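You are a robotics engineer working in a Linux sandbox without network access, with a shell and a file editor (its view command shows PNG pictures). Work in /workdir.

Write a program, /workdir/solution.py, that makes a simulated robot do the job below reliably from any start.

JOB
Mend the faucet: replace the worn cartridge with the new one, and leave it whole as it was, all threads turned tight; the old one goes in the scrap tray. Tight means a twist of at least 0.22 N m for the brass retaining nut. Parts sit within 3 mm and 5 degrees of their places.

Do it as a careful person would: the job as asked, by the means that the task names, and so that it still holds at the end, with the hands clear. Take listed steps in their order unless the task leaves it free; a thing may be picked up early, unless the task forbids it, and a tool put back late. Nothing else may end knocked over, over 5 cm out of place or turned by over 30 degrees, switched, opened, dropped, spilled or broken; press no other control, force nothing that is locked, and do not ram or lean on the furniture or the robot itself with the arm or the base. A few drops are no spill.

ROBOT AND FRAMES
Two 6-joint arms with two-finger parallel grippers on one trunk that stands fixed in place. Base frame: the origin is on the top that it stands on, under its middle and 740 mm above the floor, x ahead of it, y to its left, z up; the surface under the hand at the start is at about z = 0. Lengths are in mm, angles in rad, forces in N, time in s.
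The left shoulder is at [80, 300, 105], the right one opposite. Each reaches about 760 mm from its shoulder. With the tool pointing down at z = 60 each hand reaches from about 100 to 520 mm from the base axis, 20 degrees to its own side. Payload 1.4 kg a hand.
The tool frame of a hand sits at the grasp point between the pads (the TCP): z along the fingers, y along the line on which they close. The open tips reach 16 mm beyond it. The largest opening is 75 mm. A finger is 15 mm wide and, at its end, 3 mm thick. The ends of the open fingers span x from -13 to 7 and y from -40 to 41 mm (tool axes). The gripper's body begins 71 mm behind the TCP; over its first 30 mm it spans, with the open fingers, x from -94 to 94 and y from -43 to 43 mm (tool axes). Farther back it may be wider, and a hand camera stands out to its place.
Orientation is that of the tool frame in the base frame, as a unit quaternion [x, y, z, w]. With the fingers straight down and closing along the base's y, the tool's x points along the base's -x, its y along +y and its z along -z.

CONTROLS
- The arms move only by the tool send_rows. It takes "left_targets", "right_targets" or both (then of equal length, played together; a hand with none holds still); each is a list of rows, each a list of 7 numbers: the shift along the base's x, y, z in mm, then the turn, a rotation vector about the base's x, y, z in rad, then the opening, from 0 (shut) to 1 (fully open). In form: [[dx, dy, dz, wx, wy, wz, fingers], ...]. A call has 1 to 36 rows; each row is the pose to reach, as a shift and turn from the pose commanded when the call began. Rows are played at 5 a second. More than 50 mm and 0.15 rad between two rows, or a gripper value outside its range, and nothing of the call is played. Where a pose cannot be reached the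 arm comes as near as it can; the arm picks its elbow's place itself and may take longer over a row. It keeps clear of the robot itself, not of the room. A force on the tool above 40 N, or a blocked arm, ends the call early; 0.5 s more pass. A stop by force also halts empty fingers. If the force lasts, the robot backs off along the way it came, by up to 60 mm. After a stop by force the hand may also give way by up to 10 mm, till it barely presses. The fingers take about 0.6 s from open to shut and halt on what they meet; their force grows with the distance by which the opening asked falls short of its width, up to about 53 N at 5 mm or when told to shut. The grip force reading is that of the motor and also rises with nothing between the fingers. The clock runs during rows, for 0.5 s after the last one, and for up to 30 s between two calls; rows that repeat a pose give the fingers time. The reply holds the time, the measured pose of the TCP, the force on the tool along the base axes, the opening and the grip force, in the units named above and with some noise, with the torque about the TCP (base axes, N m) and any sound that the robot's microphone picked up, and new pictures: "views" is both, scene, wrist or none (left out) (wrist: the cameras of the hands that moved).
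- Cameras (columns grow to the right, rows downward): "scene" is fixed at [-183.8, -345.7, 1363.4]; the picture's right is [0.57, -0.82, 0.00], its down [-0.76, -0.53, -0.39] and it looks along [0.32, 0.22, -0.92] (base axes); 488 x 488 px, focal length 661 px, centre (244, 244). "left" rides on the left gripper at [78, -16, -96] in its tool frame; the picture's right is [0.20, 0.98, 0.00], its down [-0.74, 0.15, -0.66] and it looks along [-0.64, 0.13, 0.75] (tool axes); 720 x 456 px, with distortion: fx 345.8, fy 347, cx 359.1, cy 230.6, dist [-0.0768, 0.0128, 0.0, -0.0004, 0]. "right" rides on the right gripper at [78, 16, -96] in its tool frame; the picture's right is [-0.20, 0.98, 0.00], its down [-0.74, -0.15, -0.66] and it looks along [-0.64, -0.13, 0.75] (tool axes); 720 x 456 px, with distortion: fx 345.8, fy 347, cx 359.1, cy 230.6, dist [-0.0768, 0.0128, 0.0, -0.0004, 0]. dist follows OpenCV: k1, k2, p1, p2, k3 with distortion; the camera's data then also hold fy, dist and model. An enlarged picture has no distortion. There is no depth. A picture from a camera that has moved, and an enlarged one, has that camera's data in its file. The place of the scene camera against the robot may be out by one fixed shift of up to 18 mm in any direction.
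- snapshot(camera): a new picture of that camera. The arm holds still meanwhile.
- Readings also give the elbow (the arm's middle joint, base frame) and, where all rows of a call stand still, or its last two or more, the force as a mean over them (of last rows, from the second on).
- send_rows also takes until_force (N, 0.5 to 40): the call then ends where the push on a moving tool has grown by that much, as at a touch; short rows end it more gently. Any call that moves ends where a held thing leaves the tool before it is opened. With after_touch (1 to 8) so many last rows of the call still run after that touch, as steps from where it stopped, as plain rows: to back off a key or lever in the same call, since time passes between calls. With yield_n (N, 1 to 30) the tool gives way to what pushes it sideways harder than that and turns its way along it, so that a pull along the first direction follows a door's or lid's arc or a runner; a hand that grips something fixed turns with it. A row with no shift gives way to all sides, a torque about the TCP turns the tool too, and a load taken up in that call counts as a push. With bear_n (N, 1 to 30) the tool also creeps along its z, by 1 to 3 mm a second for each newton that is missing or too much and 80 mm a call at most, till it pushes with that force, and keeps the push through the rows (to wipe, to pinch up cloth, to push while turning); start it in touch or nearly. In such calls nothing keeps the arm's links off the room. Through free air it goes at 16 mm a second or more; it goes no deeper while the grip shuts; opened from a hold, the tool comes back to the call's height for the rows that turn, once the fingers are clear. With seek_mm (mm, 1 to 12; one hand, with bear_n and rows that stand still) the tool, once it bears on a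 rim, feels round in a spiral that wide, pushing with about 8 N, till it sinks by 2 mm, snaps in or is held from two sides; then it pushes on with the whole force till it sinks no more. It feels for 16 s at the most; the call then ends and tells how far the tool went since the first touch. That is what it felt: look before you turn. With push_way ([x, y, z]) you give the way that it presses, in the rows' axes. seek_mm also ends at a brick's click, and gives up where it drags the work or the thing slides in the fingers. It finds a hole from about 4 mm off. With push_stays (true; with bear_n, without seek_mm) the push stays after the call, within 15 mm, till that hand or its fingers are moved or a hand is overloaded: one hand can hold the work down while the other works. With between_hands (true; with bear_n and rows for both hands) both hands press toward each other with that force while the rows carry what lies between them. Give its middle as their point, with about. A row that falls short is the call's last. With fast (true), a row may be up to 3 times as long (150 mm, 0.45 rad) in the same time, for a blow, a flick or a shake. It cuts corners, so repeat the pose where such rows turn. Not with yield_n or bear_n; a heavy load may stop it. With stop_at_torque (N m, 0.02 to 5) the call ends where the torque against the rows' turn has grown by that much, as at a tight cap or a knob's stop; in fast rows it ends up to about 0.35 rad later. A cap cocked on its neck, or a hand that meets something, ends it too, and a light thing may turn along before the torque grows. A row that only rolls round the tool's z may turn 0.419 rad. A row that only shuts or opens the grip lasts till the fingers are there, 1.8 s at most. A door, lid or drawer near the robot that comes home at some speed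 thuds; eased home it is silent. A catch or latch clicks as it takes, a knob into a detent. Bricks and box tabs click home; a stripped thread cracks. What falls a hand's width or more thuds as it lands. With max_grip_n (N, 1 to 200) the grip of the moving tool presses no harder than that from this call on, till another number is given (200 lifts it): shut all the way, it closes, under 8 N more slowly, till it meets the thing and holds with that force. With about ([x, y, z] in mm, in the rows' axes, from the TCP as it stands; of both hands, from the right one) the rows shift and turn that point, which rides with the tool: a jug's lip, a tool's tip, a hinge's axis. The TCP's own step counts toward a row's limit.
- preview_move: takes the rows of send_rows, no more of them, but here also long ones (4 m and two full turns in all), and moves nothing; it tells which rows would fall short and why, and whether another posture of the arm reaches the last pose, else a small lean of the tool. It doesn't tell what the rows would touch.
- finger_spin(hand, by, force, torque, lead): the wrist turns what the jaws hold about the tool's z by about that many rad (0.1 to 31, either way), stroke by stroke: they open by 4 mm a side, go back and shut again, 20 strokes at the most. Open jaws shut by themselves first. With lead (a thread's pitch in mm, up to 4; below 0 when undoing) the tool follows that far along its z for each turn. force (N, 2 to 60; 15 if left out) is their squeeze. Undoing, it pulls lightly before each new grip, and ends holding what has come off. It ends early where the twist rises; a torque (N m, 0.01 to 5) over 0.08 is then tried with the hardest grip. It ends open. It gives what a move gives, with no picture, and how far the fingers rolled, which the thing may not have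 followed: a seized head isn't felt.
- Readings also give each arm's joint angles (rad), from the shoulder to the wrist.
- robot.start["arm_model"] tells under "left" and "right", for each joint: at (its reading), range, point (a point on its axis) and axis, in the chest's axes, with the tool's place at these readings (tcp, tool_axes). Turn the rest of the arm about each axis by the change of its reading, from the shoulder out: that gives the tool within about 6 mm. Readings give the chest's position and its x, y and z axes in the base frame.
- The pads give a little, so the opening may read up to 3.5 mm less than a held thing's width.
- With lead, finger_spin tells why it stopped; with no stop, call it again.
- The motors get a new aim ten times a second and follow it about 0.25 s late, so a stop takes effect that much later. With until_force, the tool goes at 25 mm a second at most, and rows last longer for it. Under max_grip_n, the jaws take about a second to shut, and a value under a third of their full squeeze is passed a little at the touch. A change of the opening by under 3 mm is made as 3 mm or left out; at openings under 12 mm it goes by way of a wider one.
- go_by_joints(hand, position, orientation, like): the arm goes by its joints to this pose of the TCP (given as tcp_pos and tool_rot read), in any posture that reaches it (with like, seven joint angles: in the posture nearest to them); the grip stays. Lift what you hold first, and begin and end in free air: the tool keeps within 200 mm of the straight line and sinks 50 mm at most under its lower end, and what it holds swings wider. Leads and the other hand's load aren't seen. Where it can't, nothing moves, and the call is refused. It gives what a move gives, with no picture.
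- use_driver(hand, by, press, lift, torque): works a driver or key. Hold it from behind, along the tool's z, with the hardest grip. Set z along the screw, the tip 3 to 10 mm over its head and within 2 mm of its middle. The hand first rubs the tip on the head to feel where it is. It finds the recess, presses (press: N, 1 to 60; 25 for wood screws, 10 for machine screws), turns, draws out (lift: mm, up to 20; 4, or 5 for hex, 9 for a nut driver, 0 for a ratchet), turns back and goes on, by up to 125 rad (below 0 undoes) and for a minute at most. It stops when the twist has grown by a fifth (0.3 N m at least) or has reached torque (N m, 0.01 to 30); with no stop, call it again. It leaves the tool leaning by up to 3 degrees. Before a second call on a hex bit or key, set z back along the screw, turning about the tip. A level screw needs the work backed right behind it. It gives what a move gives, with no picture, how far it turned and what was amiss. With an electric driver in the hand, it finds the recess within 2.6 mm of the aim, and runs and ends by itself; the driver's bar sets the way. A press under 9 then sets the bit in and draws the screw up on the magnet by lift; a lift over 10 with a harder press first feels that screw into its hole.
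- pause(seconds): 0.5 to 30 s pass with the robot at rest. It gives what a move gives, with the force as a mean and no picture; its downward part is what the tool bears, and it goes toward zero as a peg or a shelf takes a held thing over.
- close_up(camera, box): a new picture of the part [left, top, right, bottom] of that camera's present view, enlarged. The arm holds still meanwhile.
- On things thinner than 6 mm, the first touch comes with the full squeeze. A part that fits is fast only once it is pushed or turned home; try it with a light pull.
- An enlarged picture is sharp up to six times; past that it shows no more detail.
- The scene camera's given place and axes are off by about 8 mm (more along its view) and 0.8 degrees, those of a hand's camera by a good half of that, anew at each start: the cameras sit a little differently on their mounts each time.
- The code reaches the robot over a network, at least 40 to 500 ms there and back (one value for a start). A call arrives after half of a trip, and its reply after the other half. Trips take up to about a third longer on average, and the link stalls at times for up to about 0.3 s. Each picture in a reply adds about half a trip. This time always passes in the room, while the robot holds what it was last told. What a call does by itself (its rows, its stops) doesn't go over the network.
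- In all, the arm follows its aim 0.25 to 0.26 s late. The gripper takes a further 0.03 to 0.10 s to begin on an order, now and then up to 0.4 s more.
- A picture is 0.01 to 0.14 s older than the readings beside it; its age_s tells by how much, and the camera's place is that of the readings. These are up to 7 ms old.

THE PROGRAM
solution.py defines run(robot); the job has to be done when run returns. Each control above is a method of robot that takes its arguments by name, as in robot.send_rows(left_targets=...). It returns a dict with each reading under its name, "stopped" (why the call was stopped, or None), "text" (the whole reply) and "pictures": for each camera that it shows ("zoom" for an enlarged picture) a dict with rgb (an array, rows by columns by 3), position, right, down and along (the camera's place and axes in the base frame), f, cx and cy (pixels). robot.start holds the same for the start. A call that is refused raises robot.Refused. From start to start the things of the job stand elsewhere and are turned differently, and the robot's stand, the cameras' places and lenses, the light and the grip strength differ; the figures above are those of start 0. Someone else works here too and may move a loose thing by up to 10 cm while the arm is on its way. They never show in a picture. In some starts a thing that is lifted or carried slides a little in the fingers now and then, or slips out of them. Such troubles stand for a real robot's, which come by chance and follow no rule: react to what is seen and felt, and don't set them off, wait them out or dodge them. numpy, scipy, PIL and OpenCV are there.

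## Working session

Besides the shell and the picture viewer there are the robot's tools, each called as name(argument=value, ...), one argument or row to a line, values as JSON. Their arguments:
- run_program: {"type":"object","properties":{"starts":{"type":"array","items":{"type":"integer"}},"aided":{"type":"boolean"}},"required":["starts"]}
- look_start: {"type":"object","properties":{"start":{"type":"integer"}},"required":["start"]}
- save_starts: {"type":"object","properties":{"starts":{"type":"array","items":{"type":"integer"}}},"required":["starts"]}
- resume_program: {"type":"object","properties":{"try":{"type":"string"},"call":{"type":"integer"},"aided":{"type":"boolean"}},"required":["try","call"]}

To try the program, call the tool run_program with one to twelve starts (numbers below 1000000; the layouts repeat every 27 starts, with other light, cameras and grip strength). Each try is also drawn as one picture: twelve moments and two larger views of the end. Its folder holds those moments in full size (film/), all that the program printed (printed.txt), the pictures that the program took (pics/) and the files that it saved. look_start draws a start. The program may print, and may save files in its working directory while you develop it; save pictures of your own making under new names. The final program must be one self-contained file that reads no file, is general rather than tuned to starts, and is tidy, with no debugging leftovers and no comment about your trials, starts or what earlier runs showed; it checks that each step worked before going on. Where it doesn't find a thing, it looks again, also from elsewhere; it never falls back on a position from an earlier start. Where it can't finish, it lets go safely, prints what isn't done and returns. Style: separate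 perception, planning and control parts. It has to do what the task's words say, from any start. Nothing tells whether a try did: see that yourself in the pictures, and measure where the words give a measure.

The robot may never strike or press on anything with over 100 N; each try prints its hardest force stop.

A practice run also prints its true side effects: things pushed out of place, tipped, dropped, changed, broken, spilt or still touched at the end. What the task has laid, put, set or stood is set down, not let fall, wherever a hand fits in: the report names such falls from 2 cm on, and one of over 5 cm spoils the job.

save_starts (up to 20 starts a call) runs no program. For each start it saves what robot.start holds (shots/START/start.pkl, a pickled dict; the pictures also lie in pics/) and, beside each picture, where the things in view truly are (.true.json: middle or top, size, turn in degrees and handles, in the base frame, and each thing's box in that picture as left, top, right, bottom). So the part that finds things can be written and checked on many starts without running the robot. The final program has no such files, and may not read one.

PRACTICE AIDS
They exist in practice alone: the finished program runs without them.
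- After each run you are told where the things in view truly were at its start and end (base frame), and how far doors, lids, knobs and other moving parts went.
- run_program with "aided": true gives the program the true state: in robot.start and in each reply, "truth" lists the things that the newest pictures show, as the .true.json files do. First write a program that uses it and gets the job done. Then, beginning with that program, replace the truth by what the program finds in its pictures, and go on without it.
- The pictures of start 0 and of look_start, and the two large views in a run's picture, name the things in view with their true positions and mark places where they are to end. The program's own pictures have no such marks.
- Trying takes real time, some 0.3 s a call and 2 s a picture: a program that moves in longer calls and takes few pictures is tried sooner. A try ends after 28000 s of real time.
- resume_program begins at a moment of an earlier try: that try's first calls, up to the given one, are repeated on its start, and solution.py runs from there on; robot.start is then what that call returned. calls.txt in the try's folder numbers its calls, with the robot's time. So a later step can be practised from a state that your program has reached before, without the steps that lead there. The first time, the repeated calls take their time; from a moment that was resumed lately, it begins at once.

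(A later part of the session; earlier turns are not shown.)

```bash
cd /workdir; cat src/c_models.py src/d_find.py; cat dev/dbg.py
```

```text
# The faucet and its parts, each in the frame of the whole faucet: the origin is on the
# table under the body, the spout points along -x and the lever along -y.

def rod(a, b, radius, spacing=3.0):
    axis = np.subtract(b, a)
    length = np.linalg.norm(axis)
    return Lathe([(0, 0), (radius, 0), (radius, length), (0, length)],
                 shift(a) @ turn(turn_between(Z, axis)), spacing)


def spot(x, y, z, radius):
    return Lathe([(0, -0.4), (radius, -0.4), (radius, 0, True), (0, 0)], shift([x, y, z]), 1.0)


def arc(centre, radii, first, last, count=10):
    angles = np.linspace(first, last, count) * DEG
    return [tuple(np.add(centre, np.multiply(radii, (np.cos(a), np.sin(a))))) for a in angles]


SLAB = Block.prism(rectangle(240, 180, middle=(-70, 40)), 0.5, 30, spacing=4.0)
BODY = Lathe([(0, 30), (31.15, 30), (31.15, 35, True), (24.4, 40.1, True), (24.4, 115.5, True), (21.4, 115, True),
              (21.35, 120.9, True), (19.3, 121.5, True), (19.5, 111), (17.5, 110), (17.5, 81), (0, 81)])
SPOUT = rod((-22, 0, 53.8), (-160, 0, 115.1), 10.6)
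NOZZLE = Block([(x, y, z) for x in (-190, -160) for y in (-11, 11) for z in (85, 127)])
FAUCET = [SLAB, BODY, SPOUT]
POLE = rod((0, 0, 0), (0, 0, 500), 38)          # the robot's own post
PEDESTAL = rod((0, 0, 0), (0, 0, 150), 64)      # the foot of an arm

CARTRIDGE = [Lathe([(0, 81), (16, 81), (17, 85.8, True), (17, 112.7, True), (12, 112.7, True), (12, 132.8, True),
                    (10.9, 134.1, True), (0, 134.1)], spacing=1.5), rod(Z * 134.1, Z * 155.4, 5.6)]

HEXAGON = [18.4 * heading(a)[:2] for a in np.arange(30, 360, 60) * DEG]
NUT = [Lathe([(12.5, 111), (18.2, 111), (19, 112.2, True), (19, 121.2, True), (12.5, 121.2)], spacing=1.5),
       Block.prism(HEXAGON, 121.2, 133.3, spacing=1.5), spot(0, 0, 133.4, 12.35)]

DOME = [Lathe([(22, 115), (25, 115, True), *arc((13.8, 129.5), (11.2, 13.15), 0, 90, 30), (8.4, 142.65, True),
               (10, 140), (22, 131)], spacing=1.5)]

ARM_SECTION = [(8.1, 162.7), (5, 165.95), (-5, 165.95), (-8.1, 162.7), (-5, 157.5), (5, 157.5)]
LEVER_ARM = Block.between(*([(x, y, z) for x, z in ARM_SECTION] for y in (-14, -85)), spacing=3.0)
LEVER = [Lathe([(0, 144), (18, 145.8, True), (18, 162.75, True), (14.9, 167, True), (0, 167)], spacing=1.5),
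         LEVER_ARM, spot(-5, 0, 167, 2.9), spot(5, 0, 167, 2.9)]


def fingers(opening):
    """Both fingers in the tool frame."""
    corners = np.array([(6.5, 0, 15), (6.3, 3.4, 15.1), (6.8, 7.8, -11.6), (7.1, 22.9, -48.4), (-6.7, 0.3, 14.9),
                        (-56, 2.9, -41.5), (9.8, 3.8, -62), (-6.7, 3.4, 14.9), (-66, 24, -62), (8, 25, -62),
                        (-66, 4, -62), (-28, 7.8, -11.6), (8, 1.5, -11.6), (-29, 1.5, -11.6)])
    solids = []
    for side in (1, -1):
        c = (corners + Y * opening / 2) * (1, side, 1)
        solids.append(Block(c[[0, 1, 2, 4, 7, 11, 12, 13]], [c[[1, 2]], c[[0, 4]], c[[0, 6]]], spacing=1.5))
        solids.append(Block(c[[2, 3, 5, 6, 8, 9, 10, 11, 12, 13]], [c[[2, 3]], c[[4, 5]]], spacing=1.5))
    return solids


# ----------------------------------------------------------------------------
# Finding things with the hand cameras
# ----------------------------------------------------------------------------

ROUGH = [25, 25, 12, 0.06, 0.06, 0.08]
CELL = 4.0
GRID = np.stack(np.meshgrid(np.arange(-60, 560, CELL), np.arange(-660, 660, CELL), 0.0), -1)[:, :, 0]


class HandCamera:
    """Where a camera sits on its hand: as given, and as its view of the fingers shows."""

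    def __init__(self, chain, picture, tool):
        self.chain = chain
        self.given = self.mount = inverse(tool) @ View(picture).given
        self.table_colour = np.zeros(2)

    def calibrate(self, sights):
        views = [sight.pictures[0] for sight in sights]
        for view in views:
            view.pose = self.given
        pose, share = locate(fingers(sights[0].opening), [HOME], views, 16, 16, [10] * 3 + [0.007] * 3)
        if share < 0.5:
            raise Trouble("a hand's camera does not show its fingers")
        self.mount = inverse(pose) @ self.given
        near = (GRID[..., 0] > 120) & (GRID[..., 0] < 400) & (np.abs(GRID[..., 1] - self.chain.base[1]) < 180)
        self.table_colour = np.array([np.nanmedian([sight.from_above(chroma(sight.pictures[0])[..., k], 0)[near]
                                                    for sight in sights]) for k in (0, 1)])


class Sight:
    """What a hand's camera sees from one posture: a wide picture, and perhaps a close one."""

    LOAD = Block.prism(rectangle(70, 40), -30, 65)      # the room that a held part may take up

    def __init__(self, camera, picture, opening, loaded=False):
        self.camera, self.opening, self.loaded, self.pictures = camera, opening, loaded, [View(picture)]
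        self.joints = camera.chain.fold(self.pictures[0].given @ inverse(camera.given))

    @property
    def tool(self):
        return self.camera.chain.pose_at(self.joints)

    @property
    def views(self):
        """The pictures, placed by all that is known of the arm by now."""
        fix = self.tool @ self.camera.mount @ inverse(self.pictures[0].given)
        for view in self.pictures:
            view.pose = fix @ view.given
        return self.pictures

    @property
    def hand(self):
        return fingers(self.opening), self.tool

    @property
    def middle(self):
        """The point of the table in the middle of what the fingers leave free."""
        view = self.views[0]
        return view.at_height(view.size * (0.5, 0.25), 0)

    def open_pixels(self):
        """Mask of the wide picture without the gripper."""
        view, (solids, tool) = self.views[0], self.hand
        mask = np.ones(view.rgb.shape[:2], np.uint8)
        for solid in solids + [self.LOAD] * self.loaded:
            outline = cv2.convexHull(view.project(carry(tool, solid.corners)).astype(np.int32))
            cv2.fillConvexPoly(mask, outline, 0)
        mask[int(0.75 * len(mask)):] = 0
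        return cv2.erode(mask, np.ones((21, 21), np.uint8))

    def from_above(self, image, height):
        """An image of the wide picture's size, laid on the grid at this height; NaN where unseen."""
        view = self.views[0]
        pixels = view.project(GRID + Z * height)
        steep = unit(view.eye - GRID)[..., 2] > 0.5
        seen = view.shows(pixels) & steep & (sample(self.open_pixels(), pixels) > 0)
        return np.where(seen, sample(image.astype(np.float32), pixels), np.nan)

    def shows(self, point):
        view = self.views[0]
        return view.shows(view.project(point))

    def tint(self):
        """Redness and blueness of the wide picture, against the table's colour."""
        return chroma(self.pictures[0]) - self.camera.table_colour

    def is_blue(self, point):
        pixels = self.views[0].project(point) + np.moveaxis(np.mgrid[-6:7, -6:7], 0, -1)
        return np.median(sample(self.tint() @ (-1, 1), pixels)) > 0.55

    def locate(self, solids, guesses, reach, depth, spread, others=(), tries=3):
        return locate(solids, guesses, self.views, reach, depth, spread, [self.hand, *others], tries)


def chroma(view):
    return view.log[..., ::2] - view.log[..., 1:2]


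def mean_of(maps, unseen):
    seen = np.isfinite(maps).sum(0)
    return np.where(seen > 0, np.nansum(maps, 0) / np.maximum(seen, 1), unseen)


def grid_pose(row, column, yaw):
    return shift(GRID[row, column]) @ turn(Z * yaw)


def match_rectangle(evidence, width, length):
    """Middle and yaw of the rectangle that best fits a grid of evidence from -1 to 1."""
    offsets = np.stack(np.meshgrid(*[np.arange(-180, 181, CELL)] * 2, 0.0), -1)[:, :, 0]
    best = (-np.inf, None)
    for yaw in np.arange(0, 180, 5) * DEG:
        beyond = (np.abs(carry(turn(-Z * yaw), offsets)[..., :2]) - (width / 2, length / 2)).max(-1)
        kernel = np.select([beyond < 0, beyond < 20], [1.0, -1.0])
        score = cv2.filter2D(evidence, -1, kernel, borderType=cv2.BORDER_CONSTANT)
        if score.max() > best[0]:
            best = score.max(), grid_pose(*np.unravel_index(score.argmax(), score.shape), yaw)
    return best[1]


def dark_and_grey(sight):
    view = sight.pictures[0]
    light = view.log[..., 0]
    bright = np.percentile(light[sight.open_pixels() > 0], 90)
    return (light < bright - 0.45) & (sight.tint() @ (-1, 1) > 0.17)


def find_faucet(sights, solids):
    """The faucet, found by its dark slab: (pose, share of outline found, sight)."""
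    slabs = [2 * sight.from_above(dark_and_grey(sight), 30) - 1 for sight in sights]
    middle = match_rectangle(mean_of(slabs, -0.3), 240, 180)
    fits = [(None, 0.0, None)]
    for yaws in ((0, 180), (90, 270), (20, 200, -20, 160), (70, 250, 110, 290)):
        for slab in turns_of(middle, np.array(yaws) * DEG):
            guesses = [pose @ shift(-SLAB.middle * (1, 1, 0)) for pose in turns_of(slab, np.arange(-8, 9, 4) * DEG)]
            fits += [(*sight.locate(solids, guesses, 48, 24, ROUGH, tries=4), sight)
                     for sight in sights if sight.shows(carry(guesses[2], Z * 100))]
        if best_of(fits)[1] > 0.6:
            break
    return best_of(fits)


def find_tray(sights):
    """The pose of the red tray, or None."""
    red = mean_of([2 * sight.from_above(sight.tint() @ (1, 0.5) > 0.28, 20) - 1 for sight in sights], 0.0)
    tray = match_rectangle(red, 110, 150)
    inside = np.all(np.abs(carry(inverse(tray), GRID)[..., :2]) < (50, 70), -1)
    return tray if np.mean(red[inside] > 0) > 0.6 else None


def blue_cells(sight):
    return sight.from_above(sight.tint() @ (-1, 1) > 0.6, 0) > 0.5


def changed_cells(sight, earlier):
    """The grid cells that look different than in an earlier sight from the same posture."""
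    now, then = (np.dstack([each.from_above(each.pictures[0].log[..., k], 0) for k in range(3)])
                 for each in (sight, earlier))
    now -= np.nanmedian(now - then, axis=(0, 1))
    above = now - cv2.dilate(np.nan_to_num(then, nan=np.inf), None)
    below = cv2.erode(np.nan_to_num(then, nan=-np.inf), None) - now
    return np.maximum(above, below).max(2) > 0.14


def spots_in(cells):
    """The middles of part-sized patches of grid cells."""
    density, spots = cv2.GaussianBlur(cells.astype(np.float32), (0, 0), 10 / CELL), []
    while density.max() > 0.33:
        spots.append(GRID[np.unravel_index(density.argmax(), density.shape)])
        density[np.linalg.norm(GRID - spots[-1], axis=2) < 36] = 0
    return spots


def busy_pixels(sight):
    """Long sharp edges, and colours other than the table's."""
    view = sight.pictures[0]
    smooth = cv2.GaussianBlur(view.log.mean(2), (0, 0), 0.7)
    slopes = [(1500 * cv2.Sobel(smooth, -1, *d, scale=1 / 8)).astype(np.int16) for d in ((1, 0), (0, 1))]
    _, labels, stats, _ = cv2.connectedComponentsWithStats(cv2.Canny(*slopes, 28, 60, L2gradient=True))
    edges = (labels > 0) & (stats[:, 2:4].max(1) > 18)[labels]
    return cv2.dilate((edges | (np.linalg.norm(sight.tint(), axis=2) > 0.22)).astype(np.uint8), np.ones((15, 15)))


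def clutter(sights):
    """The grid cells that are not bare table, or that none of the sights shows."""
    return mean_of([sight.from_above(busy_pixels(sight), 5) for sight in sights], 1.0) > 0.55


# ---- development logging -------------------------------------------------
import pickle, json, os, time, builtins, traceback
D = dict(n=0, t=0.0, truth=None, fits=[], calls=[], job=None)
LOGF = open("log.txt", "w")
CFG = json.load(open("/workdir/dev/cfg.json"))
def fmt(v, n=1): return "[" + " ".join(f"{x:.{n}f}" for x in np.ravel(v)) + "]"
def print(*a): LOGF.write(f"{D['n']} t={D['t']:.0f} " + " ".join(map(str, a)) + "\n"); LOGF.flush()
def dfmt(a, b): return fmt(difference(a, b) * [1, 1, 1, 57.3, 57.3, 57.3])
class Spy:
    def __init__(s, r): s.r, s.start, s.Refused = r, r.start, r.Refused
    def __getattr__(s, name):
        def call(**k):
            r = getattr(s.r, name)(**k); D["n"] += 1; D["t"] = r.get("t", D["t"])
            if r.get("truth"): D["truth"] = r["truth"]
            for p in r.get("pictures", {}).values(): p["n"] = D["n"]
            odd = [l for l in r["text"].split("\n") if not l.startswith(("left_", "right_", "chest", "t:")) and "joints allow" not in l]
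            if odd and name not in ("snapshot", "close_up"): print("    !", name, " | ".join(odd)[:300])
            D["calls"].append((D["n"], name, {a: b for a, b in r.items() if a not in ("pictures", "text")}))
            return r
        return call
def wrapm(cls, name, after):
    f = getattr(cls, name)
    def g(s, *a, **k):
        out = f(s, *a, **k); after(s, out, *a, **k); return out
    setattr(cls, name, g)
wrapm(View, "__init__", lambda s, o, p: setattr(s, "n", p.get("n", 0)))
def sname(solids):
    return "+".join(n for n in ("FAUCET", "CARTRIDGE", "NUT", "DOME", "LEVER") if globals()[n][0] in solids)
def after_locate(s, out, solids, guesses, reach, depth, spread, others=(), tries=3):
    D["last"] = out
    D["fits"].append(dict(solids=sname(solids), guesses=guesses, reach=reach, depth=depth, spread=spread, others=[(sname(a), b) for a, b in others],
                          views=[(v.n, v.pose) for v in s.views], tool=s.tool, opening=s.opening, out=out, truth=D["truth"], side=int(s.camera.chain.base[1] > 0)))
    if D["job"].hands and len(D["job"].hands[0].world.parts) and reach != 12:
        m = shift(Z * 130 if SLAB in solids else middle_of(solids))
        print("      fit", sname(solids), "r%d" % reach, "%.2f" % out[1], dfmt(out[0] @ m, guesses[len(guesses) // 2 if reach == 36 else 0] @ m))
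wrapm(Sight, "locate", after_locate)
TN = {"lever": "faucet lever", "dome": "chrome dome", "nut": "brass retaining nut"}
def truth(part):
    T = {t["name"]: t for t in D["truth"] or []}; t = T.get(TN.get(part.name, part.name))
    return t and f"T {t['centre']} yaw {t['yaw']} tilt {t['tilt']} z {t['foot_top_z']}"
wrapm(World, "see", lambda s, o, part, sight: print("    see", part.name, o, fmt(part.middle), "tilt %.0f" % (tilt_of(part.pose) / DEG), truth(part) or ""))
wrapm(World, "gauge", lambda s, o, part, sight: print("    gauge", part.name, "lift %.1f yaw %.1f" % (o[0], o[1] / DEG), truth(part) or ""))
wrapm(Arm, "settle", lambda s, o, pose: print("    settle", dfmt(s.pose, s.chain.within_reach(pose, s.pivot)), "sag", fmt(s.sag * 1e3)))
wrapm(Arm, "slide", lambda s, o, pose, step=6, push=0: print("    slide z=%.1f" % pose[2, 3], "push", push, dfmt(s.pose, s.chain.within_reach(pose, s.pivot)), "f", fmt(s.reply[s.side + "_ft_force"], 0)))
wrapm(Arm, "travel", lambda s, o, pose: print("    travel", s.side, fmt(place(pose), 0), dfmt(s.pose, s.chain.within_reach(pose, s.pivot))))
wrapm(Arm, "shut", lambda s, o, w: print("    shut", w, s.opening, s.reply[s.side + "_gripper_force"]))
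wrapm(Arm, "roll", lambda s, o, a: print("    roll %.3f" % a, "twist", s.twist, "j6 %.3f" % s.joints[5]))
wrapm(Handler, "stroke", lambda s, o, part, *a, **k: print("    stroke", o, "lift %.1f" % part.lift, "twist", s.arm.twist, "open", s.arm.opening, dfmt(s.arm.pose, turning_pose(part, a[1]))))
wrapm(Handler, "press_home", lambda s, o, part: print("    pressed f", fmt(s.arm.reply[s.arm.side + "_ft_force"], 0), "lift", fmt((inverse(s.world.faucet.pose) @ part.pose @ shift(Z * 140))[:3, 3] - Z * 140)))
wrapm(Handler, "meet_faucet", lambda s, o: print("  offsets", fmt(s.arm.chain.offsets / DEG), fmt(place(s.world.faucet.steady))))
def before(cls, name, text):
    f = getattr(cls, name)
    def g(s, *a, **k):
        print(" ", name, text(s, *a, **k)); return f(s, *a, **k)
    setattr(cls, name, g)
before(Handler, "hover", lambda s, part, grip: f"{s.arm.side} {part.name} lean {grip.cost / DEG:.0f}")
before(Handler, "take", lambda s, part, grip: part.name)
before(Handler, "set_down", lambda s, part, goal: f"{part.name} {fmt(place(goal @ inverse(part.rest)), 0)}")
before(Handler, "line_up", lambda s, part, yaw, lift, tol, nudge: f"{part.name} {lift} nudge {fmt(nudge)}")
before(Handler, "search", lambda s, part: part.name)
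ARMF = ("aim", "aim_known", "sag", "fingers", "held_width", "pivot", "retired")
def dump_state(job, index):
    w = job.world
    if not w or not w.new.carrier: return
    who = [w.faucet, w.table, *job.arms]
    S = dict(index=index, arms=[dict({k: getattr(a, k) for k in ARMF}, offsets=a.chain.offsets, cam={k: v for k, v in vars(a.camera).items() if k != "chain"}) for a in job.arms],
             faucet={k: v for k, v in vars(w.faucet).items() if k != "chains"}, taken=w.table.taken, tray=w.tray, parts=[(who.index(p.carrier), p.local) for p in w.parts],
             start={k: v for k, v in D["start"].items() if k in ("arm_model", "chest position", "chest axes")})
    pickle.dump(S, open(f"state_{D['n']}.pkl", "wb"))
def load_state(robot, S):
    reply = robot.start; robot.start = dict(pickle.load(open("/workdir/shots/0/start.pkl", "rb")), **S["start"]); D["start"] = robot.start
    job = Job(robot); job.world = w = World.__new__(World)
    for a, s in zip(job.arms, S["arms"]):
        a.chain.offsets = s.pop("offsets"); vars(a.camera).update(s.pop("cam")); vars(a).update(s); a.read(robot.pause(seconds=0.5))
    w.faucet = Faucet([a.chain for a in job.arms], HOME); vars(w.faucet).update(S["faucet"]); w.table, w.tray = Table(S["taken"]), S["tray"]
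    who = [w.faucet, w.table, *job.arms]
    w.parts = w.lever, w.dome, w.nut, w.worn, w.new = [K(n, who[i], l) for K, n, (i, l) in zip((Lever, Dome, Nut, Cartridge, Cartridge), ("lever", "dome", "nut", "worn cartridge", "new cartridge"), S["parts"])]
    job.hands = [Handler(a, w) for a in job.arms]
    return job
_run, _Job = run, Job
def run(robot):
    global Job
    robot = Spy(robot); D["start"] = robot.start; t0 = time.time(); first = 0
    if "arm_model" in robot.start and robot.start.get("t", 0) < 1: job = _Job(robot)
    else:
        S = pickle.load(open(CFG["state"], "rb")); D["n"] = int(CFG["state"].split("_")[-1][:-4]); job = load_state(robot, S); first = S["index"]
    D["job"] = job; steps = job.steps()[first:CFG.get("last", 99)]; job.steps = lambda: list(steps); att = job.attempt; done = []
    def attempt(step):
        dump_state(job, first + len(done)); att(step); done.append(1)
    job.attempt = attempt; Job = lambda robot: job
    try: _run(robot)
    except Exception: print(traceback.format_exc())
    if len(done) < len(steps):
        with suppress(Exception):
            robot.snapshot(camera="scene"); robot.close_up(camera="scene", box=[150, 150, 488, 488])
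    pickle.dump({k: D[k] for k in ("fits", "calls")}, open("log.pkl", "wb"))
    L = open("log.txt").read()
    builtins.print(f"{len(done)}/{len(steps)} troubles {L.count('Trouble:')} t={D['t']:.0f} real {time.time() - t0:.0f}")
```

```bash
cd /workdir; cat src/b_core.py; cat dev/mock.py
```

```text
# ============================================================================
# Perception: cameras, solid models and fitting them to the edges in pictures
# ============================================================================

class View:
    """A picture with its camera, whose pose may be corrected."""

    def __init__(self, picture):
        self.rgb = np.asarray(picture["rgb"], np.uint8)
        self.given = self.pose = frame(picture["position"], [picture[k] for k in ("right", "down", "along")])
        self.focal = np.array([picture["f"], picture.get("fy", picture["f"])], float)
        self.centre = np.array([picture["cx"], picture["cy"]], float)
        self.dist = np.array(picture.get("dist", np.zeros(5)), float)
        self.size = np.array(self.rgb.shape[1::-1])
        self.log = np.log(cv2.GaussianBlur(self.rgb.astype(np.float32), (0, 0), 0.8) + 25)
        self.fields = {}

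    @property
    def eye(self):
        return place(self.pose)

    def project(self, points):
        local = (np.asarray(points, float) - self.eye) @ self.pose[:3, :3]
        x, y = np.moveaxis(local[..., :2] / np.maximum(local[..., 2:], 1e-3), -1, 0)
        k1, k2, p1, p2, k3 = self.dist
        r = np.minimum(x * x + y * y, 3.0)
        gain = 1 + r * (k1 + r * (k2 + r * k3))
        bent = [x * gain + 2 * p1 * x * y + p2 * (r + 2 * x * x),
                y * gain + 2 * p2 * x * y + p1 * (r + 2 * y * y)]
        return np.stack(bent, -1) * self.focal + self.centre

    def ray(self, pixel):
        matrix = np.diag([*self.focal, 1.0])
        matrix[:2, 2] = self.centre
        flat = cv2.undistortPoints(np.array([[pixel]], float), matrix, self.dist)[0, 0]
        return self.pose[:3, :3] @ [*flat, 1.0]

    def at_height(self, pixel, z):
        ray = self.ray(pixel)
        return self.eye + ray * (z - self.eye[2]) / min(ray[2], -1e-3)

    def pixels_per_mm(self, point):
        return self.focal[0] / max((point - self.eye) @ self.pose[:3, 2], 20.0)

    def shows(self, pixels, border=2):
        return np.all((pixels > border) & (pixels < self.size - 1 - border), axis=-1)

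    def outline(self, points, tangents):
        """Pixels and unit normals of edge points."""
        pixels = self.project(points)
        along = unit(self.project(points + 0.1 * tangents) - pixels)
        return pixels, np.c_[-along[:, 1], along[:, 0]]

    def edge_field(self, blur):
        """Edge directions as doubled angles, near unit length on any clear edge."""
        if blur not in self.fields:
            gx, gy = (cv2.Sobel(self.log, -1, *d, scale=1 / 8) for d in ((1, 0), (0, 1)))
            field = np.dstack([(gx * gx - gy * gy).sum(2), (2 * gx * gy).sum(2)])
            field /= (gx * gx + gy * gy).sum(2)[..., None] + 0.05 ** 2
            self.fields[blur] = cv2.GaussianBlur(field, (0, 0), blur)
        return self.fields[blur]

    def edges_across(self, pixels, normals, reach):
        """Offsets and clearness (0 to 1) of the edges on a line across each point."""
        steps = np.arange(-reach - 2, reach + 3, dtype=float)
        line = pixels[:, None] + steps[:, None] * normals[:, None]
        side = 1.5 * np.c_[normals[:, 1], -normals[:, 0]][:, None]
        strips = [sample(self.log, line + k * side) for k in (-1, 0, 1)]
        mean = sum(strips) / 3
        slope = np.linalg.norm(mean[:, 2:] - mean[:, :-2], axis=2) / 2
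        slant = np.linalg.norm(strips[2] - strips[0], axis=2)[:, 2:-2] / 3
        before, here, after = slope[:, :-2], slope[:, 1:-1], slope[:, 2:]
        peak = (here > before) & (here >= after)
        offsets = steps[2:-2] + peak * 0.5 * (after - before) / np.maximum(2 * here - before - after, 1e-9)
        return offsets, peak * here ** 2 / (here ** 2 + 6 * slant ** 2 + 0.035 ** 2)


def sample(image, pixels):
    return cv2.remap(image, pixels.astype(np.float32), None, cv2.INTER_LINEAR,
                     borderMode=cv2.BORDER_REPLICATE)


def segment_points(a, b, spacing):
    a, b = np.asarray(a, float), np.asarray(b, float)
    count = max(1, int(np.linalg.norm(b - a) / spacing))
    points = a + (np.arange(count)[:, None] + 0.5) / count * (b - a)
    return np.c_[points, np.tile(unit(b - a), (count, 1))]


class Block:
    """A convex solid with the straight edges that are worth looking for."""

    def __init__(self, corners, lines=(), spacing=2.0):
        self.corners = np.asarray(corners, float)
        self.middle = self.corners.mean(0)
        self.planes = np.unique(ConvexHull(self.corners).equations.round(6), axis=0)
        self.marks = np.vstack([np.zeros((0, 6))] + [segment_points(a, b, spacing) for a, b in lines])

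    @classmethod
    def between(cls, bottom, top, spacing=2.0):
        """The solid between two polygons, with all its edges."""
        bottom, top = np.asarray(bottom, float), np.asarray(top, float)
        lines = [*zip(bottom, np.roll(bottom, 1, 0)), *zip(top, np.roll(top, 1, 0)), *zip(bottom, top)]
        return cls(np.vstack([bottom, top]), lines, spacing)

    @classmethod
    def prism(cls, polygon, low, high, spacing=2.0):
        return cls.between([(x, y, low) for x, y in polygon], [(x, y, high) for x, y in polygon], spacing)

    def edges(self, eye):
        return self.marks

    def crossing(self, points, eye):
        """Where the lines from the points to the eye enter and leave, as shares."""
        start = points @ self.planes[:, :3].T + self.planes[:, 3] + 0.3
        rate = (eye - points) @ self.planes[:, :3].T
        share = -start / np.where(rate == 0, 1e-9, rate)
        return np.where(rate < 0, share, 0).max(1).clip(0), np.where(rate >= 0, share, 1).min(1).clip(None, 1)

    def hides(self, points, eye):
        enter, leave = self.crossing(points, eye)
        return enter < leave

    def distance(self, points):
        return (points @ self.planes[:, :3].T + self.planes[:, 3]).max(-1)


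class Lathe:
    """A solid of revolution. Its profile of (r, z) runs counterclockwise; a corner
    given as (r, z, True) shows as a ring."""

    CELL = 0.2

    def __init__(self, profile, pose=HOME, spacing=2.0):
        self.pose, self.back = pose, inverse(pose)
        corners = np.array([corner[:2] for corner in profile], float)
        self.low = np.array([0, corners[:, 1].min()]) - 1
        self.radius, self.top = corners.max(0)
        cells = (corners - self.low) / self.CELL
        section = np.zeros((cells.max(0)[::-1] + 6).astype(int), np.uint8)
        cv2.fillPoly(section, [cells.round().astype(np.int32)], 1)
        section[:, :5] = section[:, 5:6]
        self.section = cv2.erode(section, np.ones((4, 4), np.uint8)) > 0
        self.box = Block.prism(rectangle(2 * self.radius + 1, 2 * self.radius + 1), self.low[1], self.top + 1)
        self.middle = carry(pose, self.box.middle)
        self.rings = np.vstack([np.zeros((0, 6))] + [ring(*c[:2], spacing) for c in profile if len(c) > 2])
        walls = [segment_points([*a, 0], [*b, 0], spacing) for a, b in zip(corners, corners[1:]) if b[1] > a[1]]
        self.walls = np.vstack([np.zeros((0, 6))] + walls)

    def edges(self, eye):
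        eye = carry(self.back, eye)
        r, z, _, dr, dz, _ = self.walls.T
        cosine = (dz * r + dr * (eye[2] - z)) / (dz * np.hypot(*eye[:2]) + 1e-9)
        marks = [self.rings]
        for sign in (1, -1):
            angle = bearing(eye) + sign * np.arccos(cosine.clip(-1, 1))
            c, s = np.cos(angle), np.sin(angle)
            points = np.c_[r * c, r * s, z]
            tangents = unit(np.cross(np.c_[dz * c, dz * s, -dr], eye - points))
            marks.append(np.c_[points, tangents][np.abs(cosine) < 1])
        return carry_marks(self.pose, np.vstack(marks))

    def hides(self, points, eye):
        points, eye = carry(self.back, points), carry(self.back, eye)
        enter, leave = self.box.crossing(points, eye)
        hidden = enter < leave
        shares = np.linspace(enter[hidden], leave[hidden], 40).T[..., None]
        path = points[hidden, None] + shares * (eye - points[hidden, None])
        column = ((np.hypot(path[..., 0], path[..., 1]) - self.low[0]) / self.CELL + 1).astype(int)
        row = ((path[..., 2] - self.low[1]) / self.CELL + 1).astype(int)
        rows, columns = self.section.shape
        hidden[hidden] = self.section[row.clip(0, rows - 1), column.clip(0, columns - 1)].any(1)
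        return hidden

    def distance(self, points):
        x, y, z = carry(self.back, points).T
        return np.max([np.hypot(x, y) - self.radius, self.low[1] - z, z - self.top], 0)


def rectangle(width, length, chamfer=0.0, middle=(0, 0)):
    x, y = width / 2, length / 2
    corners = [(x, y - chamfer), (x - chamfer, y), (chamfer - x, y), (-x, y - chamfer)]
    corners = np.array(corners if chamfer else corners[::2])
    return np.vstack([corners, -corners]) + middle


def ring(radius, z, spacing):
    angle = np.linspace(0, 2 * np.pi, max(8, int(2 * np.pi * radius / spacing)), endpoint=False)
    c, s = np.cos(angle), np.sin(angle)
    return np.c_[radius * c, radius * s, z + 0 * c, -s, c, 0 * c]


def middle_of(solids):
    """The point on the z axis that is level with the solids' middles."""
    return Z * np.mean([solid.middle[2] for solid in solids])


def carry_marks(pose, marks):
    return np.c_[carry(pose, marks[:, :3]), marks[:, 3:] @ pose[:3, :3].T]


def hidden_by(bodies, points, eye):
    """Which points the bodies, given as (solids, pose), hide from the eye."""
    hidden = np.zeros(len(points), bool)
    for solids, pose in bodies:
        back = inverse(pose)
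        local, local_eye = carry(back, points), carry(back, eye)
        for solid in solids:
            hidden[~hidden] = solid.hides(local[~hidden], local_eye)
    return hidden


def visible_marks(solids, pose, eye, others=()):
    """Edge points and tangents of the solids, in their own frame, that the eye sees."""
    marks = np.vstack([solid.edges(carry(inverse(pose), eye)) for solid in solids])
    return marks[~hidden_by([(solids, pose), *others], carry(pose, marks[:, :3]), eye)]


def best_shift(view, marks, reach, depth):
    """Slide the edge points by up to `reach` in x and y and `depth` along the line of sight.
    Returns how well they best meet the picture's edges, and that shift."""
    marks = marks[view.shows(view.project(marks[:, :3]))]
    if len(marks) < 20:
        return -1.0, np.zeros(3)
    marks = marks[::len(marks) // 250 + 1]
    points, middle = marks[:, :3], marks[:, :3].mean(0)
    pixels, normals = view.outline(points, marks[:, 3:])
    scale = view.pixels_per_mm(middle)
    stride = max(2, round(reach * scale / 14))
    across, along = (np.arange(-round(far / step), round(far / step) + 1) * step
                     for far, step in ((reach, stride / scale), (depth, max(4.0, 3 * stride / scale))))
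    shifts = np.stack(np.meshgrid(across, across, along), -1).reshape(-1, 3) @ [X, Y, unit(middle - view.eye)]
    slopes = np.stack([view.project(points + axis) - pixels for axis in (X, Y, Z)]).astype(np.float32)
    field = sample(view.edge_field(0.6 * stride), pixels + np.tensordot(shifts.astype(np.float32), slopes, 1))
    nx, ny = normals.T
    scores = (field[..., 0] @ (nx * nx - ny * ny) + field[..., 1] @ (2 * nx * ny)) / max(len(points), 60)
    return scores.max(), shifts[scores.argmax()]


def refine(solids, pose, views, expected, spread, others=(), widths=(3.0, 2.0, 1.4, 1.0, 0.7)):
    """Fit the pose to the edges in the views, which share one eye.

    The pose is held near `expected` by `spread`: three lengths along the base's axes and three
    angles about its own. Returns the pose and the share of the outline that was found.
    """
    axes = np.eye(6)
    axes[3:, 3:] = expected[:3, :3]
    stiffness = axes @ np.diag(1 / np.square(spread)) @ axes.T
    pivot = shift(middle_of(solids))
    found = np.zeros(0)
    for width in widths:
        local = visible_marks(solids, pose, views[0].eye, others)
        for _ in range(3):
            marks = carry_marks(pose, local)
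            normal, pull = stiffness.copy(), stiffness @ difference(expected @ pivot, pose @ pivot)
            found = np.zeros(0)
            for view in views:
                jacobian, offset, weight, blur = edge_pull(view, marks, place(pose @ pivot), width)
                normal += (jacobian.T * weight) @ jacobian / (3 * blur) ** 2
                pull += (jacobian.T * weight) @ offset / (3 * blur) ** 2
                found = np.r_[found, weight]
            pose = moved(pose @ pivot, np.linalg.solve(normal, pull)) @ inverse(pivot)
    return pose, found.sum() / max(len(found), 60)


def edge_pull(view, marks, origin, width):
    """For each edge point in the view: how a move of the body shifts it across its edge,
    how far off the picture's edge lies, and how surely there is one."""
    blur = width * np.sqrt(view.focal[0] / 346)
    pixels, normals = view.outline(marks[:, :3], marks[:, 3:])
    keep = view.shows(pixels, 4)
    points, pixels, normals = marks[keep, :3], pixels[keep], normals[keep]
    if not keep.any():
        return np.zeros((0, 6)), np.zeros(0), np.zeros(0), blur
    offsets, clearness = view.edges_across(pixels, normals, int(3 * blur + 1))
    likelihood = clearness * np.exp(-0.5 * (offsets / blur) ** 2)
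    total = likelihood.sum(1)
    slopes = np.stack([((view.project(points + 0.1 * axis) - pixels) * normals).sum(1) / 0.1
                       for axis in (X, Y, Z)], 1)
    offset = (likelihood * offsets).sum(1) / (total + 1e-9)
    return np.c_[slopes, np.cross(points - origin, slopes)], offset, 1.25 * total / (total + 0.25), blur


def locate(solids, guesses, views, reach, depth, spread, others=(), tries=3):
    """Search round each guessed pose and refine the likeliest: (pose, share of outline found)."""
    ranked = []
    for guess in guesses:
        marks = carry_marks(guess, visible_marks(solids, guess, views[0].eye, others))
        score, step = best_shift(views[0], marks, reach, depth)
        ranked.append((score, shift(step) @ guess, guess))
    ranked.sort(key=lambda entry: -entry[0])
    return best_of([refine(solids, pose, views, guess, spread, others) for _, pose, guess in ranked[:tries]])


def best_of(fits):
    return max(fits, key=lambda fit: fit[1])
import sys
exec(open('/workdir/dev/lib.py').read())
class Refused(Exception): pass
class Mock:
    Refused=Refused
    def __init__(s,n,seed=0):
        s.start=start(n);s.T=T=truth_of(n);s.F=F=T['F'];s.rng=rng=np.random.default_rng(n+seed*100);s.t=0;s.calls=0;s.pics=0;s.mingap=(1e9,'')
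        s.c={h:Chain(s.start['arm_model'][h],shift([0,0,105])) for h in('left','right')}
        s.cmd={h:tool_of(s.start,h) for h in s.c};s.q={h:s.c[h].fold(s.cmd[h]) for h in s.c};s.open={h:75. for h in s.c};s.held={h:None for h in s.c};s.tw=0
        s.mount={h:inverse(s.cmd[h])@View(s.start['pictures'][h]).given for h in s.c}
        c=T['new cartridge'];a=rng.uniform(0,6.28)
        C=shift(c['centre'])@turn(Z*a)@turn(Y*c['tilt']*DEG)@shift(-Z*116.5)
        s.P=dict(lever=F.copy(),dome=F.copy(),nut=F@turn(Z*rng.uniform(0,6)),worn=F.copy(),new=C);s.spin=rng.uniform(0,6.28)
        s.K=dict(lever=Lever,dome=Dome,nut=Nut,worn=Cartridge,new=Cartridge);s.turns=4.;s.snapped={'lever','dome','worn'}
        t=T['scrap tray'];s.tray=shift(np.array(t['centre'])*[1,1,0])@turn(Z*t['yaw']*DEG)
        s.seed=seed;s.first=C;s.n=n;s.rows=0;s.slips=sorted(rng.integers(5,420,3 if seed else 0));s.moves=list(rng.integers(3,12,1 if seed else 0));s.events=[];s.far=0;s.armgap=999
    def land(s,n,near,far,fall):
        K=s.K[n];p=K(n,None);rng=s.rng
        for _ in range(300):
            xy=(near+rng.uniform(0,far)*heading(rng.uniform(0,6.3)))*(1,1,0);f=carry(inverse(s.F),xy);d=SLAB.distance(f+15*Z);far+=.5
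            if np.hypot(*f[:2])<56 or abs(d)<20 and d>-14.9 or -20<max(abs(f[0]+70)-120,abs(f[1]-40)-90)<22 or xy[0]<110 or xy[0]>450 or abs(xy[1])>500 or min(np.linalg.norm(xy-c.base) for c in s.c.values())<130: continue
            if any(np.linalg.norm((carry(s.P[m],s.K[m].solids[0].middle)-xy)[:2])<48 for m in s.P if m!=n): continue
            break
        g=30*(d<0);i=rng.integers(0 if K is not Cartridge else 1,len(K.falls)+1) if fall else 0;a=rng.uniform(0,6.3)
        if i==0: s.P[n]=shift(xy+g*Z)@turn(Z*a)@K.rest
        else:
            L=K.solids[0];h=L.top-L.middle[2] if K.falls[i-1]==180 else L.radius
            s.P[n]=shift(xy+(g+h)*Z)@turn(Z*a)@turn(Y*K.falls[i-1]*DEG)@(np.eye(4) if K is Lever else turn(Z*rng.uniform(0,6)))@shift(-L.middle)
        s.snapped.discard(n);s.events.append(f"{n}{'' if i==0 else K.falls[i-1]}@{xy[0]:.0f},{xy[1]:.0f},{g}");G.append('<'+s.events[-1]+'>')
    def taken(s):
        if os.path.exists(f'dev/taken/{s.n}.npy'): return np.load(f'dev/taken/{s.n}.npy')
        m=np.zeros(GRID.shape[:2],bool)
        def rect(p,a,b): m[np.all(np.abs(carry(inverse(p),GRID)[...,:2])<(a/2+10,b/2+10),-1)]=True
        rect(s.tray,110,150);rect(s.F@shift([-70,40,0]),260,200);rect(s.first@shift(Z*116)*np.array([[0,0,0,1]]*4)+np.diag([1,1,1,0]),80,80)
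        for k,a,b in(('spare part board',90,90),('leaflet',420,193)):
            if k in s.T: rect(shift(s.T[k]['centre'])@turn(Z*s.T[k]['yaw']*DEG),a,b)
        m|=(GRID[...,1]>490)|(GRID[...,1]<-550)|(GRID[...,0]<100)
        return m
    def reply(s,stopped=None,text=''):
        r=dict(t=s.t,stopped=stopped,text=text,pictures={})
        for h,c in s.c.items():
            p=c.unfold(s.q[h])[2];r[h+'_tcp_pos']=place(p);r[h+'_tool_rot']=Rotation.from_matrix(p[:3,:3]).as_quat();r[h+'_opening']=s.open[h];r[h+'_torque']=[0,0,s.tw];r[h+'_joint angles']=[0]*7;r[h+'_ft_force']=[0]*3;r[h+'_gripper_force']=0
        return r
    def tool(s,h): return s.c[h].unfold(s.q[h])[2]
    def go_by_joints(s,hand,position,orientation,like):
        s.cmd[hand]=frame(position,Rotation.from_quat(orientation).as_matrix().T);s.q[hand]=s.c[hand].fold(s.cmd[hand]);s.calls+=1;s.t+=1;return s.reply()
    def send_rows(s,views,fast=False,stop_at_torque=None,**k):
        (key,rows),=k.items();h=key.split('_')[0];c=s.c[h];o=s.cmd[h];s.calls+=1;s.t+=.9;text='';assert len(rows)<=36;prev=o
        for row in rows:
            s.t+=.2;s.cmd[h]=p=moved(o,np.array(row[:6]));d=difference(p,prev);prev=p
            assert np.linalg.norm(d[:3])<=50*(1+2*fast) and np.linalg.norm(d[3:])<=.15*(1+2*fast),d
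            a=c.fold(p)+np.array([0,-1,-2.5,0,0,0])*1e-3;assert np.isfinite(a).all()
            old=s.tool(h);s.q[h]=np.clip(s.q[h],a-Arm.FRICTION-300*Arm.FRICTION_PER_MM,a+Arm.FRICTION+300*Arm.FRICTION_PER_MM);tool=s.tool(h);s.tw=0
            if row[6]>0 and s.held[h]:
                n=s.held[h][0];s.held[h]=None
                if n=='nut' and s.turns<=0 and np.linalg.norm(place(inverse(s.F)@s.P[n]))<9: s.P[n]=raised(s.F@turn(Z*yaw_of(inverse(s.F)@s.P[n])),6)
            if row[6]>0: s.open[h]=row[6]*75
            elif not s.held[h]:
                s.open[h]=0;s.t+=.6
                for n in s.P:
                    x=carry(inverse(s.P[n])@tool,PAD);K=s.K[n]
                    top=(inverse(s.P[n])@tool)[2,2]<-.55
                    if np.hypot(*x[:2])<5 and (K.tips+2<x[2]<K.tips+12 if top else abs(x[2]-K.waist[0])<5):
                        s.held[h]=(n,inverse(tool)@s.P[n]);s.open[h]=K.width if top else K.waist[1]
                        if n=='nut' and top:
                            e=wrap(facing_of(inverse(s.P[n])@tool)-np.pi/6,np.pi/3)
                            if abs(e)>.2: print('   nut gripped off flats',e);s.open[h]=36
                        break
            if s.held[h] and np.linalg.norm(place(tool)-place(old))>3 and not(s.held[h][0]=='nut' and s.turns>0 and np.linalg.norm(place(inverse(s.F)@s.P['nut']))<9) and not all(s.held.values()):
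                s.rows+=1
                if s.slips and s.rows>=s.slips[0]:
                    s.slips.pop(0);n=s.held[h][0];s.held[h]=None;s.open[h]=0;s.land(n,place(tool),60,True);s.cmd[h]=tool
                    return s.reply('the held thing left the tool')
            if s.held[h]:
                n,g=s.held[h];K=s.K[n];new=tool@g;L=inverse(s.F)@new;L0=inverse(s.F)@s.P[n];dz=0;stop=False;da=wrap(yaw_of(L)-yaw_of(L0));cut=0
                on=np.hypot(*carry(L0,Z*125)[:2])<8 and L[2,3]<K.gates[0]-7 and tilt_of(L)<.5
                if on:
                    lift=carry(L,Z*125)[2]-125
                    if n=='nut':
                        if s.turns>0 or(lift<6.5 and da<-.05):
                            s.turns=max(s.turns-da/2/np.pi,0);dz=6-1.5*s.turns-lift if s.turns>0 else 0
                            if s.turns>4.0001: cut=(s.turns-4)*2*np.pi;s.turns=4.
                        else: dz=max(6-lift,0)
                    else:
                        if n=='new':
                            s.spin+=da
                            if n not in s.snapped and abs(wrap(s.spin))<6*DEG and lift<3: s.snapped.add(n)
                            if n in s.snapped and wrap(s.spin)>4*DEG: cut=4*DEG-wrap(s.spin);s.spin=4*DEG
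                        elif lift<-20 and n not in s.snapped: s.snapped.add(n);text='heard: snap'
                        if lift>6: s.snapped.discard(n)
                        dz=max((0 if n in s.snapped else K.landing)-lift,0)
                else:
                    low=min(carry(new,[[0,0,-K.rest[2,3]],[0,0,110] if K is Cartridge else [0,0,150]])[:,2]-[0 if tilt_of(new)<.5 else 17,17 if K is Cartridge else -99]) if n!='lever' else carry(new,[0,-18,144])[2]
                    if tilt_of(new)>.5 and K is not Cartridge: low=carry(new,K.solids[0].middle)[2]-10
                    dz=max((4 if np.linalg.norm(place(new)[:2]-place(s.tray)[:2])<80 else 0)-low,0)
                if dz or cut:
                    if on: tool=s.F@raised(turn(Z*(yaw_of(L)+cut)),lift+dz)@inverse(g) if np.isfinite(c.fold(s.F@raised(turn(Z*(yaw_of(L)+cut)),lift+dz)@inverse(g))).all() else tool
                    else: tool=raised(tool,dz)
                    s.q[h]=c.fold(tool);s.tw=8*cut
                s.P[n]=tool@g
                if stop_at_torque and abs(s.tw)>stop_at_torque: s.cmd[h]=tool;return s.reply('the torque grew')
            obs=[([NOZZLE]+FAUCET,s.F),([POLE],HOME)]+[(s.K[n].solids,s.P[n]) for n in s.P]
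            g=clearance(s.tool(h),obs)
            B=[carry(s.tool(k),HAND_BALLS[:,:3]) for k in s.c];s.far=max(s.far,round((B[1][:,0]+HAND_BALLS[:,3]).max()) if s.calls>20 and s.tool('right')[1,3]<-330 else 0)
            s.armgap=min(s.armgap,round((np.linalg.norm(B[0][:,None]-B[1],axis=2)-HAND_BALLS[:,3]-HAND_BALLS[:,3:]).min()))
            if g<s.mingap[0]: s.mingap=(round(g,1),STEP[0])
        return s.reply(text=text)
    def snapshot(s,camera):
        s.pics+=1;s.t+=.6;p=s.tool(camera)@s.mount[camera];d=dict(s.start['pictures'][camera]);d.update(position=place(p),right=p[:3,0],down=p[:3,1],along=p[:3,2]);return dict(pictures={camera:d})
    def close_up(s,camera,box): return dict(pictures=dict(zoom=s.snapshot(camera)['pictures'][camera]))
STEP=['']
def fake_locate(self,solids,guesses,reach,depth,spread,others=(),tries=3):
    if SLAB in solids: return M.F,.8
    g=guesses[0];mid=middle_of(solids)
    d,n=min((np.linalg.norm(carry(M.P[n],mid)-carry(g,mid)),n) for n in M.P if M.K[n].solids is solids)
    if d>reach+depth+8 or M.P[n][:3,2]@g[:3,2]<.8: return g,.1
    p=M.P[n]
    if n=='nut': e=yaw_of(inverse(p)@g);p=p@turn(Z*(e-wrap(e,np.pi/3)))
    elif n!='lever': p=p@turn(Z*yaw_of(inverse(p)@g))
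    return p,.8
Sight.locate=fake_locate;HandCamera.calibrate=lambda *a:None
find_faucet=lambda sights,solids:(M.F,.8,sights[4]);find_tray=lambda sights:M.tray;clutter=lambda s:M.taken();blue_cells=lambda g:np.linalg.norm((GRID-place(M.P['new']@shift(Z*100)))[...,:2],axis=2)<20
def key(part): return part.name.split()[0]
def suspects(self,part,sight,earlier):
    p=carry(M.P[key(part)],part.solids[0].middle);v=sight.views[0];u=v.project(p)
    return [p] if v.shows(u,25) and sight.open_pixels()[int(u[1]),int(u[0])] else []
World.suspects=suspects
def identify(self,part,sight,point):
    p=M.P[key(part)]
    if part.name in('lever','nut'): return p,.8
    return max((p@turn(Z*a) for a in np.arange(0,6.28,.03)),key=lambda q:-q[2,0]),.8
World.identify=identify
_pick=Handler.pick
def pick(self,part,grip):
    M.picks=getattr(M,'picks',0)+1
    if M.moves and M.picks>=M.moves[0] and part.middle[2]<70: M.moves.pop();M.land(key(part),part.middle,100,False)
    return _pick(self,part,grip)
Handler.pick=pick
_att=Job.attempt
def att(self,step):
    STEP[0]=[n for n,_ in self.steps()][att.i];att.i+=1;return _att(self,step)
Job.attempt=att
_print=print
def print(*a,**k):
    if not str(a[0]).startswith(('Done','Trouble: a part slipped')) and 'not where it was' not in a[0]: _print('  ',STEP[0],':',*a,**k)
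_grasp=Handler.grasp
def grasp(self,part,grip,**k):
    G.append(f"{self.arm.side[0]}{part.name[0]}{round(np.arccos(np.clip(-grip.tool[2,2],-1,1))/DEG)}"+('H' if k else ''));return _grasp(self,part,grip,**k)
Handler.grasp=grasp
_sd=Handler.set_down
def sd(self,part,goal):
    p=carry(goal,part.solids[0].middle);G.append(f"({p[0]:.0f},{p[1]:.0f})");return _sd(self,part,goal)
Handler.set_down=sd
if __name__=='__main__':
  for n in map(int,sys.argv[2:]):
    M=Mock(n,int(sys.argv[1]));att.i=0;G=[];t=time.time();run(M)
    ok=M.turns>3.9 and len(M.snapped)==3 and np.linalg.norm((carry(M.P['worn'],Z*100)-place(M.tray))[:2])<60
    _print(n,'OK' if ok else 'FAIL','%.0fs'%(time.time()-t),'t=%.0f'%M.t,float(M.mingap[0]),M.far,M.armgap,' '.join(G),flush=True)
```

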